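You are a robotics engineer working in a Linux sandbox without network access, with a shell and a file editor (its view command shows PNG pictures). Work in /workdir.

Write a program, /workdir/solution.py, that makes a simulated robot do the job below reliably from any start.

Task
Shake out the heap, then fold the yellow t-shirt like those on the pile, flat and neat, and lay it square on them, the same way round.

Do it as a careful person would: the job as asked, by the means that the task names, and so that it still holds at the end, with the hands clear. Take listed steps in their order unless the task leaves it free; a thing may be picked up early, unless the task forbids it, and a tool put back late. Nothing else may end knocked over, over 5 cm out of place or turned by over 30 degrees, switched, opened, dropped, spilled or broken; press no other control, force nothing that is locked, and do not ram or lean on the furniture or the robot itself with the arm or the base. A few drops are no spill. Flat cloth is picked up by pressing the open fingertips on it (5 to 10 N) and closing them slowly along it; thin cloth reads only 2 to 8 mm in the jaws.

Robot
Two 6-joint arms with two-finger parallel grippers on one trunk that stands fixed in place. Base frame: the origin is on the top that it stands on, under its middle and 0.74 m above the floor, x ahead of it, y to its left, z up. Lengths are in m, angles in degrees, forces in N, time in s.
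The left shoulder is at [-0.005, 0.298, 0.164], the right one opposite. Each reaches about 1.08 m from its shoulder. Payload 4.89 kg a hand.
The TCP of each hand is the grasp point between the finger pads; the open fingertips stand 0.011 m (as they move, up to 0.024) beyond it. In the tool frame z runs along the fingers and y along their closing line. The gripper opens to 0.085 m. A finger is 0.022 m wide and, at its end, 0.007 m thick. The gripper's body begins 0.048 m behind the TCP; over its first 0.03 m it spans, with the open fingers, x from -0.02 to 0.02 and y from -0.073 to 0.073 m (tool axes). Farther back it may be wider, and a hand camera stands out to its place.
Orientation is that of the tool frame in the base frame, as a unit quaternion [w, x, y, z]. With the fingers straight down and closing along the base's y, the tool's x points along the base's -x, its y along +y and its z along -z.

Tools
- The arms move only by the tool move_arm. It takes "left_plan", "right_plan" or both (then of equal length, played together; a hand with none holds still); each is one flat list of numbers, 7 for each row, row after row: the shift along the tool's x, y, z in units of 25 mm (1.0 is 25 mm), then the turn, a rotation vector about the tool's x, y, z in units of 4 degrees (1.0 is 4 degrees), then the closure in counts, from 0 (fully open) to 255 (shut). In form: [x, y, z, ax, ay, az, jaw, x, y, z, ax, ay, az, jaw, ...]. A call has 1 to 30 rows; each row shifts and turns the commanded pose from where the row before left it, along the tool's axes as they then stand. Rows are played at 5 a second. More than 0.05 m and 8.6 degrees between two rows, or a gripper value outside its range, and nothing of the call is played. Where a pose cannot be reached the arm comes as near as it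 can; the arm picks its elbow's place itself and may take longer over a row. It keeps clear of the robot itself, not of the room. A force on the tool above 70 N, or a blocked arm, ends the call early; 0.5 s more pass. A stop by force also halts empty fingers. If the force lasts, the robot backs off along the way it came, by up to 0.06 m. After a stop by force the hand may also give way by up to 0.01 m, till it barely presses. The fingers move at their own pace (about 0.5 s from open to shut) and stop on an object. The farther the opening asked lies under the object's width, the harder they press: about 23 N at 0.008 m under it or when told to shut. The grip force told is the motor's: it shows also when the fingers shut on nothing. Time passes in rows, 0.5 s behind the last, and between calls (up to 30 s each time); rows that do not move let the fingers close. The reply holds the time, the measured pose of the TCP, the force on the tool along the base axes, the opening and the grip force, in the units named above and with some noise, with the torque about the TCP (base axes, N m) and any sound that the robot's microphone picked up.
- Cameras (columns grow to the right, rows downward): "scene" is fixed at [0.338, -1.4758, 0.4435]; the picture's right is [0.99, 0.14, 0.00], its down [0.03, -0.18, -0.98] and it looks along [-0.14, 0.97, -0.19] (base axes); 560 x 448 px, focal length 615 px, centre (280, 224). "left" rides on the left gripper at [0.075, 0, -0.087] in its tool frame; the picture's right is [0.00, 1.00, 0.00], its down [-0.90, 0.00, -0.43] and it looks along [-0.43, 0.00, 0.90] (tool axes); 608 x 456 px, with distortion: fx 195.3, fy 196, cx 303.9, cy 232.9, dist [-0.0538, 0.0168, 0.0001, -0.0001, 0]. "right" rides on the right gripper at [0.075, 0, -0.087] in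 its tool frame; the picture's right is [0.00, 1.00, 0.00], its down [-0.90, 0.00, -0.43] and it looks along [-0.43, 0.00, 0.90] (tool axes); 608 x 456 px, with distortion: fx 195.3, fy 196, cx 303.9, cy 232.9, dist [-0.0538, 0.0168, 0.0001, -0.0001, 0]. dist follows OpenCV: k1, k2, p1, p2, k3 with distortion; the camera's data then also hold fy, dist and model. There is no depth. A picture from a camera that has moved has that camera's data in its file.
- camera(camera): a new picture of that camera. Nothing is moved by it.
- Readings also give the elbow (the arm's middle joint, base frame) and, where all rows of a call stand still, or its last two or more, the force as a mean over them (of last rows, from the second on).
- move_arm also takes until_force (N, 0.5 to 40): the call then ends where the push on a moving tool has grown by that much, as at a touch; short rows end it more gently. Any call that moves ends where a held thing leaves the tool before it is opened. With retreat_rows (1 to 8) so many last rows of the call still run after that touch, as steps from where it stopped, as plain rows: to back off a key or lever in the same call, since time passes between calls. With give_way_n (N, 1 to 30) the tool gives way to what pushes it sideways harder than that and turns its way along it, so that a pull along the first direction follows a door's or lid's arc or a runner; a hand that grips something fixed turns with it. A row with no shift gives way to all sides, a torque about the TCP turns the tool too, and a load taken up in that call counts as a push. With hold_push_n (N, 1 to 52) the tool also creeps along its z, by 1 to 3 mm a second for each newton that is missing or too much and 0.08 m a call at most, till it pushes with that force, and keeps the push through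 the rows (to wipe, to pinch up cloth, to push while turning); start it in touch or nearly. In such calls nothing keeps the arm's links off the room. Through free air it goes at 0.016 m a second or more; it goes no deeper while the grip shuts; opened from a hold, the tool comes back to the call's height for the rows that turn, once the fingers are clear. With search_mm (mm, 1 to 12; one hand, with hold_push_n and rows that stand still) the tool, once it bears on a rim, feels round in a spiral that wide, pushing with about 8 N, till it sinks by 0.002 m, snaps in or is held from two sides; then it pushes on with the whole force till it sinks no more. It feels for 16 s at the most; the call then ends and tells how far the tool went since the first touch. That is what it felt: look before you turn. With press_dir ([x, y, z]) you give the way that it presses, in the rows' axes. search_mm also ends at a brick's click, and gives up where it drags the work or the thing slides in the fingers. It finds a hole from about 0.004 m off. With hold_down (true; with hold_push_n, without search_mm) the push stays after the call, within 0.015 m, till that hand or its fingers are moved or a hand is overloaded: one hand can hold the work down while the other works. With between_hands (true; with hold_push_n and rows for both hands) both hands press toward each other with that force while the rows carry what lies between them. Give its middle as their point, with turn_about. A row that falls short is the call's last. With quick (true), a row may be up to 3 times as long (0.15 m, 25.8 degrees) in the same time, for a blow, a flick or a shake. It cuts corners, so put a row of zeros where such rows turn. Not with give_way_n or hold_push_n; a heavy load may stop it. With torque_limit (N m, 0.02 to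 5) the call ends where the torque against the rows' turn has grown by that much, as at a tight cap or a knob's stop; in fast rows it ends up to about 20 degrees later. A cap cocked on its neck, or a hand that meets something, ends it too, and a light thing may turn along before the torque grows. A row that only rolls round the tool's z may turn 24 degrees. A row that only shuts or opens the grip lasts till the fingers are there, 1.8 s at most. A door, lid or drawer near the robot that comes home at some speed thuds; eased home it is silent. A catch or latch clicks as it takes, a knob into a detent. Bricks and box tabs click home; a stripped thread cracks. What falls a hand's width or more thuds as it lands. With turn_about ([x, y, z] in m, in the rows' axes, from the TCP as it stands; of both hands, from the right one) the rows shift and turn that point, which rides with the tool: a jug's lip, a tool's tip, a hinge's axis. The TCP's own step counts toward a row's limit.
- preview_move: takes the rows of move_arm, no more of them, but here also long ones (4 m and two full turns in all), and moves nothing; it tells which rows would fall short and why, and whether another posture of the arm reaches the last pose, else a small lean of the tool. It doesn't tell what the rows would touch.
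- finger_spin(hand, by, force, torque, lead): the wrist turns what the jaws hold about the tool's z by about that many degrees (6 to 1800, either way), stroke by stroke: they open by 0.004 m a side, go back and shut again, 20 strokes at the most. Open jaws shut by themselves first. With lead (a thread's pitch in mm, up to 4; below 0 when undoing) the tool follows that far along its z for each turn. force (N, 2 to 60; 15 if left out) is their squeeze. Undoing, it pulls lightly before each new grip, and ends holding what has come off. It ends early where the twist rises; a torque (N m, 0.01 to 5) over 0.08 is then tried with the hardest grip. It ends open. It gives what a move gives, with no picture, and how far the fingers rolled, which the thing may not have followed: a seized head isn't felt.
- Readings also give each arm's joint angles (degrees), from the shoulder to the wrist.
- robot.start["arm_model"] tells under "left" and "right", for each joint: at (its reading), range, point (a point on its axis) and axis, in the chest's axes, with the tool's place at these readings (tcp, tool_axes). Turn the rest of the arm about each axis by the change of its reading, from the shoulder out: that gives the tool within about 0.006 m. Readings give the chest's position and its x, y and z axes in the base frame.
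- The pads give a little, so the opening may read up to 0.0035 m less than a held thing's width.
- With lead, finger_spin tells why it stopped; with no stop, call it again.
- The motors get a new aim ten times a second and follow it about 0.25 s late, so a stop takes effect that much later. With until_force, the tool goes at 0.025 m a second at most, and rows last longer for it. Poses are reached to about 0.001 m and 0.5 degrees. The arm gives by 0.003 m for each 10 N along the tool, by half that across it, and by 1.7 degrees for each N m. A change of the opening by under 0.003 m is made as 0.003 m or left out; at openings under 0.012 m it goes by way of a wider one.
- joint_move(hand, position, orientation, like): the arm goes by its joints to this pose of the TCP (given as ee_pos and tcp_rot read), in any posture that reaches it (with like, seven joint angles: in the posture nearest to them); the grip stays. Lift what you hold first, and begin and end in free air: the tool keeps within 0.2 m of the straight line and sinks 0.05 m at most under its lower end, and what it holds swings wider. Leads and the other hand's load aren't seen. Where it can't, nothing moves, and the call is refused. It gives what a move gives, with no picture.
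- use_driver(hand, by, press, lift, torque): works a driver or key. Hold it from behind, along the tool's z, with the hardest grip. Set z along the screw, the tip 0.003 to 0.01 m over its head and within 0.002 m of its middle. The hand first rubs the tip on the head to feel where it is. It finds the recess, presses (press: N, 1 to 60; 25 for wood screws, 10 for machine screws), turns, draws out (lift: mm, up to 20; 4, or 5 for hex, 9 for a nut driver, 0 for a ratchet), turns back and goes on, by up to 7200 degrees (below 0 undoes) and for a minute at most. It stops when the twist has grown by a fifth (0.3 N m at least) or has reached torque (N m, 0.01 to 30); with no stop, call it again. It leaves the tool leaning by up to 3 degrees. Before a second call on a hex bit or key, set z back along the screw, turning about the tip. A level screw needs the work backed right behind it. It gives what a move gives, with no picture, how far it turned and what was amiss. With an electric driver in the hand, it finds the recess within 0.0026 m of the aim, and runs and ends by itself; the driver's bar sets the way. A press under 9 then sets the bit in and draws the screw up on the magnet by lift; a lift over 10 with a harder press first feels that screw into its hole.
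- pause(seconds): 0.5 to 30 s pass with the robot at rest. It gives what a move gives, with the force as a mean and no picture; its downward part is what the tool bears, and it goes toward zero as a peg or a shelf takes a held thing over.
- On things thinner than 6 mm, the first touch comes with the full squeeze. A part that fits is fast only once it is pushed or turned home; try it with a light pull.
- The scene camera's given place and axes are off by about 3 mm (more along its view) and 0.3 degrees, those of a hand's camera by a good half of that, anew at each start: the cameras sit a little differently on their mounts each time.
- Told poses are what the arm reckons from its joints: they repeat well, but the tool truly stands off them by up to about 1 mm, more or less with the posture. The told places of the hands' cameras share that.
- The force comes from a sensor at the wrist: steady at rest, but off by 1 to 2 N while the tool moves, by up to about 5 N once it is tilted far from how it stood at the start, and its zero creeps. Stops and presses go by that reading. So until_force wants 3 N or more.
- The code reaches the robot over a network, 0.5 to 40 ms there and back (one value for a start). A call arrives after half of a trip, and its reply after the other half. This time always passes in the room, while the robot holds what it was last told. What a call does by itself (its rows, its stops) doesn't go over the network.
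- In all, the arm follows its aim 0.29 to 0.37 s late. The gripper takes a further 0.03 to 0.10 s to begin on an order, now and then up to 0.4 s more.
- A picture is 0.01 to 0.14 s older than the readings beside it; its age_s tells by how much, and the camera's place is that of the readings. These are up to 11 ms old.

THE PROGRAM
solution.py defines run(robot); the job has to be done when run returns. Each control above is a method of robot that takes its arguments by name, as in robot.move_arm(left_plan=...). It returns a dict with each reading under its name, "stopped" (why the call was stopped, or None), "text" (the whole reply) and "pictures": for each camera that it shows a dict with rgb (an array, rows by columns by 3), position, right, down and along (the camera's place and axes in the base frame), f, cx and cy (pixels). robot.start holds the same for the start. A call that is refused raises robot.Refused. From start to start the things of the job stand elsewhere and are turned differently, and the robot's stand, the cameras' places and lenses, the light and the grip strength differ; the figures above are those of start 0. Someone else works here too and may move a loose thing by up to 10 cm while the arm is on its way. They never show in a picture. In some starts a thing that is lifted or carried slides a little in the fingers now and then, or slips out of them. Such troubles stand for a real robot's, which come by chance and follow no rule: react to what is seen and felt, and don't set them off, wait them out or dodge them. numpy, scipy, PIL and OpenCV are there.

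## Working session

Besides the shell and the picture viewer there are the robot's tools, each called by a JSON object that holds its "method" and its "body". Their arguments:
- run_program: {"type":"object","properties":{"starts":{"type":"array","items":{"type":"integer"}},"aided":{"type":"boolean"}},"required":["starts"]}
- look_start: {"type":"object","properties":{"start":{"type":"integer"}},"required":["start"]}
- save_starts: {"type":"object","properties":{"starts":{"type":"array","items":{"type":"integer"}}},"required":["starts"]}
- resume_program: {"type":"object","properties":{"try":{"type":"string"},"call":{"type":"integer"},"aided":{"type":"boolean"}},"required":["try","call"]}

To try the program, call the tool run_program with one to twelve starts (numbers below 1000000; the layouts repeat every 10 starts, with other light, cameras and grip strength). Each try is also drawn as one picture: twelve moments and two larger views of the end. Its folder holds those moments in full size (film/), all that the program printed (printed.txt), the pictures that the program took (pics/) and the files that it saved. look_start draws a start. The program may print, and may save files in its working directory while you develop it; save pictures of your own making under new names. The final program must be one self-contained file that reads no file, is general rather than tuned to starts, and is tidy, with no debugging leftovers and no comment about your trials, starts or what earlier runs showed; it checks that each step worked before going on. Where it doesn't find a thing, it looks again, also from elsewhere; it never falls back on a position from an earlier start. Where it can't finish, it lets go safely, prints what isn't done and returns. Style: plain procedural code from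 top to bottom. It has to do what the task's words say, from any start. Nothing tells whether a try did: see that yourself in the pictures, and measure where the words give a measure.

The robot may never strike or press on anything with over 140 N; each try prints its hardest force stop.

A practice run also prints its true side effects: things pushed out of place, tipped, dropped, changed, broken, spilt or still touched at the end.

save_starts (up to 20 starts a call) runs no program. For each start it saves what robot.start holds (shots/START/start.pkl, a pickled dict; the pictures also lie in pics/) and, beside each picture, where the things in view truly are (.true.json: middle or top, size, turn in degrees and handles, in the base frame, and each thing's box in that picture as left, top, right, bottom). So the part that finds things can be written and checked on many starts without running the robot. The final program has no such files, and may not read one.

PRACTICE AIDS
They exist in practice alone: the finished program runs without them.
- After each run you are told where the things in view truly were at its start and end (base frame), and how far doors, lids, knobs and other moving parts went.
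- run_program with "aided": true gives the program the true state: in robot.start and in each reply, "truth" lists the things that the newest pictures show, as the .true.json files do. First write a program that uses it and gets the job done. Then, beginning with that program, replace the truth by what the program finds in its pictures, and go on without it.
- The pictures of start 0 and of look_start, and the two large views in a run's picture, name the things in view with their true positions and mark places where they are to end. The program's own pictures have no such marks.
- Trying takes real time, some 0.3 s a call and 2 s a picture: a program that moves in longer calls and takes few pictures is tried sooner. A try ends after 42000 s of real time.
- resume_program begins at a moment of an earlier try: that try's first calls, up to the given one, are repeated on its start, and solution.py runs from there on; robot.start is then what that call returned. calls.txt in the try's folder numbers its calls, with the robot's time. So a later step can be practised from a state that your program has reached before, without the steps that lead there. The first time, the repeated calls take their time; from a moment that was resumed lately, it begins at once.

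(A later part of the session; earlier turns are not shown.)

```bash
cd /workdir; ls -la . dev runs | head -120; wc -l dev/*.py
```

```text
.:
total 40
drwxr-xr-x  7 agent agent  4096 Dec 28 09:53 .
drwxr-xr-x 22 root  root   4096 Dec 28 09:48 ..
drwxr-xr-x  2 agent agent  4096 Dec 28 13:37 dev
drwxr-xr-x  2 agent agent  4096 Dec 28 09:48 pics
drwxr-xr-x 22 agent agent  4096 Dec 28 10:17 runs
drwxr-xr-x 22 agent agent  4096 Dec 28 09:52 shots
-rw-r--r--  1 agent agent 11928 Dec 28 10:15 solution.py
drwxr-xr-x  3 agent agent  4096 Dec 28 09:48 start0

dev:
total 148
drwxr-xr-x 2 agent agent  4096 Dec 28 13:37 .
drwxr-xr-x 7 agent agent  4096 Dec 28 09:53 ..
-rw-r--r-- 1 agent agent  2467 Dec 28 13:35 arm.py
-rw-r--r-- 1 agent agent  3214 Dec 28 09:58 base.py
-rw-r--r-- 1 agent agent 17385 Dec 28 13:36 cloth.py
-rw-r--r-- 1 agent agent   586 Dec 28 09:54 e1.py
-rw-r--r-- 1 agent agent   992 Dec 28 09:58 e2.py
-rw-r--r-- 1 agent agent  5936 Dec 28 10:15 e3.py
-rw-r--r-- 1 agent agent  1022 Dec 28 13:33 exp.py
-rw-r--r-- 1 agent agent  3158 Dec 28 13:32 f1.py
-rw-r--r-- 1 agent agent  2200 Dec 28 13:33 f2.py
-rw-r--r-- 1 agent agent  1130 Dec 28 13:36 f3.py
-rw-r--r-- 1 agent agent  1091 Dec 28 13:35 f4.py
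-rw-r--r-- 1 agent agent   514 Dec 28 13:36 f5.py
-rw-r--r-- 1 agent agent  2723 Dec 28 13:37 geo.py
-rw-r--r-- 1 agent agent  9389 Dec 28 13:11 jit.py
-rw-r--r-- 1 agent agent  1383 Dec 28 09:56 kin.py
-rw-r--r-- 1 agent agent  5992 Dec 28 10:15 lib1.py
-rw-r--r-- 1 agent agent 14640 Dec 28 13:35 mock.py
-rw-r--r-- 1 agent agent  2883 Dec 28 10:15 mock0.py
-rw-r--r-- 1 agent agent   529 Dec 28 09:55 mont.py
-rw-r--r-- 1 agent agent  5952 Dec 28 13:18 rend.py
-rw-r--r-- 1 agent agent   431 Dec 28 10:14 seg.py
-rw-r--r-- 1 agent agent   835 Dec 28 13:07 sheet1.py
-rw-r--r-- 1 agent agent  1953 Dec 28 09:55 vis.py

runs:
total 88
drwxr-xr-x 22 agent agent 4096 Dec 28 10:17 .
drwxr-xr-x  7 agent agent 4096 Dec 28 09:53 ..
drwxr-xr-x  4 agent agent 4096 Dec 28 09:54 002_start0
drwxr-xr-x  4 agent agent 4096 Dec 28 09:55 003_start0
drwxr-xr-x  4 agent agent 4096 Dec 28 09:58 004_start2
drwxr-xr-x  4 agent agent 4096 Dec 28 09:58 004_start9
drwxr-xr-x  4 agent agent 4096 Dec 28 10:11 005_start2
drwxr-xr-x  4 agent agent 4096 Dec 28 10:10 005_start5
drwxr-xr-x  4 agent agent 4096 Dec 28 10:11 005_start7
drwxr-xr-x  4 agent agent 4096 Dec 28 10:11 005_start9
drwxr-xr-x  4 agent agent 4096 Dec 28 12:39 006_start12
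drwxr-xr-x  4 agent agent 4096 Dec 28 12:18 006_start13
drwxr-xr-x  4 agent agent 4096 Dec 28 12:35 006_start14
drwxr-xr-x  4 agent agent 4096 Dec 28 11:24 006_start15
drwxr-xr-x  4 agent agent 4096 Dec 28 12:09 006_start16
drwxr-xr-x  4 agent agent 4096 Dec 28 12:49 006_start17
drwxr-xr-x  4 agent agent 4096 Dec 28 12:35 006_start18
drwxr-xr-x  4 agent agent 4096 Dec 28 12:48 006_start19
drwxr-xr-x  4 agent agent 4096 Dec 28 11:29 006_start20
drwxr-xr-x  4 agent agent 4096 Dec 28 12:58 006_start21
drwxr-xr-x  4 agent agent 4096 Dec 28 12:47 006_start22
drwxr-xr-x  4 agent agent 4096 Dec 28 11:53 006_start23
   28 dev/arm.py
   86 dev/base.py
  469 dev/cloth.py
   18 dev/e1.py
   24 dev/e2.py
  119 dev/e3.py
   18 dev/exp.py
   38 dev/f1.py
   31 dev/f2.py
   12 dev/f3.py
   12 dev/f4.py
    5 dev/f5.py
   38 dev/geo.py
  158 dev/jit.py
   31 dev/kin.py
  130 dev/lib1.py
  199 dev/mock.py
   44 dev/mock0.py
   11 dev/mont.py
   86 dev/rend.py
    9 dev/seg.py
   15 dev/sheet1.py
   39 dev/vis.py
 1620 total
```

```bash
cd /workdir/dev; cat lib1.py; cat e3.py
```

```text
import time, pickle, os
import numpy as np, cv2
from scipy import ndimage
from scipy.spatial.transform import Rotation as Rot
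np.set_printoptions(precision=3, suppress=True, linewidth=200)
HANDS = ('left', 'right')
SIDE = {'left': 1.0, 'right': -1.0}
S = {}
RES = 0.002
X0, X1, Y0, Y1 = -0.1, 0.7, -0.5, 0.7

def down(yaw=0.0, lean=(0.0, 0.0)):
    """Fingers down, turned by yaw, then leaning (degrees) so that they point toward +x, +y."""
    R = Rot.from_euler('z', yaw, degrees=True).as_matrix() @ np.diag([-1.0, 1.0, -1.0])
    return Rot.from_rotvec(np.radians([lean[1], -lean[0], 0.0])).as_matrix() @ R

def note(r):
    S['r'] = r
    for l in r['text'].split('\n'):
        if not l.startswith(('clock', 'left_', 'right_', 'chest', 'head pan')) and 'joints allow' not in l:
            print('   >>', l)
    return r

def pose(h):
    r = S['r']; q = r[h + '_tcp_rot']
    return np.array(r[h + '_ee_pos'], float), Rot.from_quat([q[1], q[2], q[3], q[0]]).as_matrix()

def init(robot):
    S['robot'] = robot
    note(robot.start)
    S['gap'] = {h: (robot.start[h + '_opening'] if robot.start[h + '_grip_force'] < 5 else 0.0) for h in HANDS}
    S['n'] = 0; S['t0'] = time.time(); S['calls'] = 0

def show(tag=''):
    r = S['r']
    print('%-10s t=%.1f real=%.0f' % (tag, r['clock'], time.time() - S['t0']), *[' | %s %s F %s gap %.4f' % (h[0], r[h + '_ee_pos'], r[h + '_contact_force'], r[h + '_opening']) for h in HANDS], flush=True)

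def counts(gap):
    return int(np.clip(round(255 * (1 - gap / 0.085)), 0, 255))

def tip(gap):
    return np.sqrt(0.0568 ** 2 - (gap / 2 - 0.0054) ** 2) - 0.0325

def move(*keys, **kw):
    """Each key: {hand: (position, rotation, gap), 'n': rows, 'step': m a row}; None keeps a value."""
    hands = [h for h in HANDS if any(h in k for k in keys)]
    cur = {h: (*pose(h), S['gap'][h]) for h in hands}
    path = {h: [] for h in hands}
    big = 3 if kw.get('quick') else 1
    for k in keys:
        goal, n = {}, k.get('n', 1)
        for h in hands:
            g = (tuple(k.get(h, ())) + (None,) * 3)[:3]
            goal[h] = [c if v is None else np.array(v, float) for c, v in zip(cur[h], g)]
            n = max(n, np.linalg.norm(goal[h][0] - cur[h][0]) / k.get('step', 0.047 * big), np.degrees(Rot.from_matrix(cur[h][1].T @ goal[h][1]).magnitude()) / (8.2 * big))
        n = int(np.ceil(n - 1e-6))
        for h in hands:
            (p, R, g), (p2, R2, g2) = cur[h], goal[h]
            rv = Rot.from_matrix(R.T @ R2).as_rotvec()
            path[h] += [(p + (p2 - p) * t, R @ Rot.from_rotvec(rv * t).as_matrix(), g + (g2 - g) * t if k.get('ease') else g2) for t in np.arange(1, n + 1) / n]
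            cur[h] = goal[h]
    n = len(path[hands[0]])
    for i in range(0, n, 30):
        args = {}
        for h in hands:
            p, R = pose(h); rows = []
            for p2, R2, g in path[h][i:i + 30]:
                d = R.T @ (p2 - p); rv = np.degrees(Rot.from_matrix(R.T @ R2).as_rotvec())
                d *= min(1, 0.0498 * big / max(np.linalg.norm(d), 1e-9)); rv *= min(1, 8.55 * big / max(np.linalg.norm(rv), 1e-9))
                rows += [*map(float, d / 0.025), *map(float, rv / 4), counts(g)]
                p, R = p + R @ d, R @ Rot.from_rotvec(np.radians(rv)).as_matrix()
                S['gap'][h] = float(g)
            args[h + '_plan'] = rows
        r = note(S['robot'].move_arm(**args, **kw)); S['calls'] += 1
        if r['stopped']:
            print('   STOPPED', r['stopped'])
            return r
    for h in hands:
        e = np.linalg.norm(pose(h)[0] - cur[h][0])
        if e > 0.01 and 'hold_push_n' not in kw: print('   SHORT', h, round(e, 3), cur[h][0], S['r'][h + '_joint angles'])
    return r

def snap(cam, name=''):
    rr = S['robot'].camera(camera=cam); S['calls'] += 1
    pic = rr['pictures'][cam]
    r = {k: v for k, v in S['r'].items() if k != 'pictures'}
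    for t in rr.get('truth') or []:
        if 'own_corners' in t: r['shirt'] = S['truth'] = t
    S['n'] += 1
    pickle.dump({'pic': pic, 'r': r, 'call': S['calls']}, open('snap_%03d_%s_%s.pkl' % (S['n'], name, cam), 'wb'))
    return pic

def project(pic, P):
    d = np.asarray(P, float) - pic['position']
    z = np.maximum(d @ pic['along'], 1e-3)
    x, y = d @ pic['right'] / z, d @ pic['down'] / z
    if 'dist' in pic:
        k1, k2 = pic['dist'][:2]; r2 = np.minimum(x * x + y * y, 6)
        k = 1 + k1 * r2 + k2 * r2 * r2
        x, y = x * k, y * k
    return np.stack([x * pic['f'] + pic['cx'], y * pic.get('fy', pic['f']) + pic['cy']], -1)

GX, GY = np.meshgrid(np.arange(X0, X1, RES), np.arange(Y0, Y1, RES), indexing='ij')

def top_view(pic, z=0.004):
    uv = project(pic, np.stack([GX, GY, np.full_like(GX, z)], -1)).astype(np.float32)
    h, w = pic['rgb'].shape[:2]
    valid = (uv[..., 0] > 1) & (uv[..., 0] < w - 2) & (uv[..., 1] > 1) & (uv[..., 1] < h - 2) & (GY > -0.475) & (GX < 0.69) & (GX > -0.08)
    return cv2.remap(pic['rgb'], uv[..., 0], uv[..., 1], cv2.INTER_LINEAR), valid

def disk(r):
    n = int(round(r / RES)); return cv2.getStructuringElement(cv2.MORPH_ELLIPSE, (2 * n + 1, 2 * n + 1))

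def cloth_mask(rgb, valid):
    f = cv2.GaussianBlur(rgb.astype(np.float32), (0, 0), 0.6) + 4
    grey = valid & (f.max(2) < 1.35 * f.min(2)) & (f.sum(2) > 150)
    f /= np.median(f[grey], 0)
    r, g, b = f[..., 0], f[..., 1], f[..., 2]
    warm = valid & (r > 1.6 * b) & (r > 0.3)
    near = cv2.dilate(warm.astype(np.uint8), disk(0.05)) > 0
    blue = valid & near & (b > 1.3 * r) & (b < 1.9 * r) & (b > 0.45)
    white = valid & near & (r > 1.42) & (b > 1.25)
    m = cv2.morphologyEx((warm | blue | white).astype(np.uint8), cv2.MORPH_CLOSE, disk(0.006))
    return cv2.morphologyEx(ndimage.binary_fill_holes(m).astype(np.uint8), cv2.MORPH_OPEN, disk(0.004)) > 0

def shirt_points(pic):
    m = cloth_mask(*top_view(pic)) & ~((GX < 0.3) & (GY > 0.03) & (GY < 0.33))
    lab, n = ndimage.label(m)
    m = lab == 1 + np.argmax(ndimage.sum(m, lab, range(1, n + 1)))
    return np.c_[GX[m], GY[m]]
def at(p, z): return [p[0], p[1], z]

def grip_point(P, end, inset=0.022):
    near = P[np.linalg.norm(P - end, axis=1) < 0.06]
    d = near.mean(0) - end; d /= np.linalg.norm(d)
    return end + d * inset, d

def yaw_for(h, d, prefer):
    a = np.degrees(np.arctan2(d[1], d[0]))
    return prefer + (a - prefer + 90) % 180 - 90

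def pinch(goals, V, soft=False):
    w = V['gap']
    move({h: (at(p, 0.12), down(y), w) for h, (p, y) in goals.items()}, {h: (at(p, tip(w) + (0.03 if soft else 0.018)),) for h, (p, y) in goals.items()})
    for h in goals: snap(h, 'hover')
    show('hover')
    if V['force'] or soft:
        if len(goals) == 1:
            move({h: (at(p, tip(w) - 0.004),) for h, (p, y) in goals.items()}, until_force=5)
        else:
            move({h: (at(p, tip(w) + 0.004),) for h, (p, y) in goals.items()})
        show('touch')
        move({**{h: () for h in goals}, 'n': 2}, {**{h: (None, None, 0.0) for h in goals}, 'n': V['rows'], 'ease': True}, hold_push_n=7)
    else:
        move({**{h: (at(p, tip(w) + V['dz']),) for h, (p, y) in goals.items()}, 'n': 2})
        show('touch')
        move(*[{h: (at(p, tip(g) + V['dz']), None, g) for h, (p, y) in goals.items()} for g in np.linspace(w, 0, V['rows'] + 1)[1:]])
    show('shut')
    for h in goals: snap(h, 'shut')
    return all(S['r'][h + '_opening'] > 0.0008 for h in goals)

def pinch_sure(goals, V, soft=False):
    if pinch(goals, V, soft): return True
    print('PINCH FAILED')
    move({h: (at(p, 0.08), None, 0.07) for h, (p, y) in goals.items()})
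    return pinch(goals, dict(gap=0.075, force=True, rows=8), soft)

def shake(hands, V):
    if not V['shake']: return
    d = np.array({1: [0, 0, -0.1], 2: [0, 0, -0.14], 3: [0.1, 0, 0]}[V['shake']])
    P = {h: pose(h)[0] for h in hands}
    a = {h: (P[h] + d,) for h in hands}; b = {h: (P[h],) for h in hands}
    move(a, b, a, b, a, b, quick=True)
    show('shaken')

def truth_line(tag):
    t = S.get('truth')
    if t: print('TRUTH', tag, t['own_corners'], 'neck', t['neck'], 'open', t['lies_open'], 'top', t['top_z'])

def lay_two(V, tag, width, z):
    yc = -0.08
    now = {h: pose(h) for h in HANDS}
    move({h: (at(now[h][0], 0.15),) for h in HANDS}, {h: ([0.36, yc + SIDE[h] * (width / 2 - 0.02), z], down(-90 * SIDE[h], (0, -20 * SIDE[h]))) for h in HANDS})
    show('up')
    move({h: ([0.36, yc + SIDE[h] * (width / 2 + 0.04), z],) for h in HANDS}, until_force=3)
    show('taut')
    for c in ('left', 'right', 'scene'): snap(c, tag + 'hang')
    truth_line(tag + ' hang')
    half = (pose('left')[0][1] - pose('right')[0][1]) / 2 - 0.006
    print('width', 2 * half + 0.012)
    move({h: ([0.36, yc + SIDE[h] * half, z],) for h in HANDS})
    shake(HANDS, V)
    move({h: ([0.27, yc + SIDE[h] * half, z - 0.03],) for h in HANDS}, {h: ([0.55, yc + SIDE[h] * half, 0.09],) for h in HANDS}, {h: ([0.61, yc + SIDE[h] * half, 0.04],) for h in HANDS})
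    show('laid')
    move({**{h: (None, None, 0.04) for h in HANDS}, 'n': 2}, {h: ([0.6, yc + SIDE[h] * (half + 0.03), 0.14],) for h in HANDS})
    show('free')
    move({'left': ([0.5, -0.02, 0.42], down(0), 0.085), 'right': ([0.45, -0.6, 0.35], down(0), 0.085)})
    show('look')
    pic = snap('left', tag + 'flat'); snap('scene', tag + 'flat'); truth_line(tag + ' flat')
    return shirt_points(pic)

def run(robot):
    init(robot)
    k = int(os.getcwd().split('start')[-1]) % 12
    V = dict(gap=[0.04, 0.06, 0.085][k % 3], force=k >= 8, dz=[0.0, -0.002][k // 4 % 2], rows=[3, 6][k % 2], shake=k % 4)
    print(V)
    move({'left': ([0.3, -0.15, 0.25], down(0)), 'right': ([0.2, -0.9, 0.4], down(-60))})
    P = shirt_points(snap('left', 'heap'))
    c = P.mean(0)
    ok = P[(P[:, 0] > 0.12) & (P[:, 1] > -0.26)]
    end = ok[np.argmax(np.linalg.norm(ok - c, axis=1))]
    p, d = grip_point(P, end)
    if not pinch_sure({'left': (p, yaw_for('left', d, -20))}, V, soft=True): return
    move({'left': (at(p, 0.15),)}, {'left': ([0.45, -0.15, 0.55], down(-90, (0, -45))), 'right': ([0.42, -0.62, 0.3], down(90, (0, 60)))})
    show('up1')
    shake(['left'], V)
    snap('right', 'c1hang'); snap('left', 'c1hang'); snap('scene', 'c1hang'); truth_line('c1 hang')
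    move({'left': ([0.45, 0.33, 0.05], down(-90)), 'right': ([0.5, -0.3, 0.38], down(30))})
    show('laid1')
    move({'left': (None, None, 0.05), 'n': 2}, {'left': ([0.45, 0.4, 0.15],), 'right': ([0.5, -0.15, 0.38], down(0))})
    move({'left': ([0.42, 0.62, 0.3], down(-90, (0, -60)), 0.085), 'right': ([0.5, -0.02, 0.38], down(0))})
    show('look1')
    P = shirt_points(snap('right', 'c1flat')); truth_line('c1 flat')
    end = P[np.argmax(np.linalg.norm(P - [0.45, 0.33], axis=1))]
    p, d = grip_point(P, end)
    if not pinch_sure({'right': (p, yaw_for('right', d, 70))}, V): return
    move({'right': (at(p, 0.15),)}, {'right': ([0.45, 0.15, 0.6], down(90, (0, 55)))})
    show('up2')
    shake(['right'], V)
    snap('left', 'c2hang'); snap('right', 'c2hang'); snap('scene', 'c2hang'); truth_line('c2 hang')
    move({'right': ([0.45, -0.36, 0.05], down(90)), 'left': ([0.5, 0.1, 0.38], down(0))})
    show('laid2')
    P = shirt_points(snap('left', 'c2flat')); truth_line('c2 flat')
    held = pose('right')[0][:2]
    end = P[np.argmax(np.linalg.norm(P - held, axis=1))]
    p, d = grip_point(P, end)
    if not pinch_sure({'left': (p, yaw_for('left', d, -70))}, V): return
    P = lay_two(V, 'c3', np.linalg.norm(p - held), 0.45)
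    for tag, idx, width, z in (('c4', (2, 3), 0.44, 0.48), ('c5', (0, 1), 0.28, 0.5)):
        ends = sorted([np.array(S['truth']['own_corners'][i][:2]) for i in idx], key=lambda e: -e[1])
        goals = {}
        for h, e in zip(HANDS, ends):
            p, d = grip_point(P, e)
            p[0] = min(p[0], 0.61)
            goals[h] = (p, yaw_for(h, d, -60 * SIDE[h]))
        print(goals)
        if not pinch_sure(goals, V): return
        P = lay_two(V, tag, width, z)
    robot.pause(seconds=3); show('end')
```

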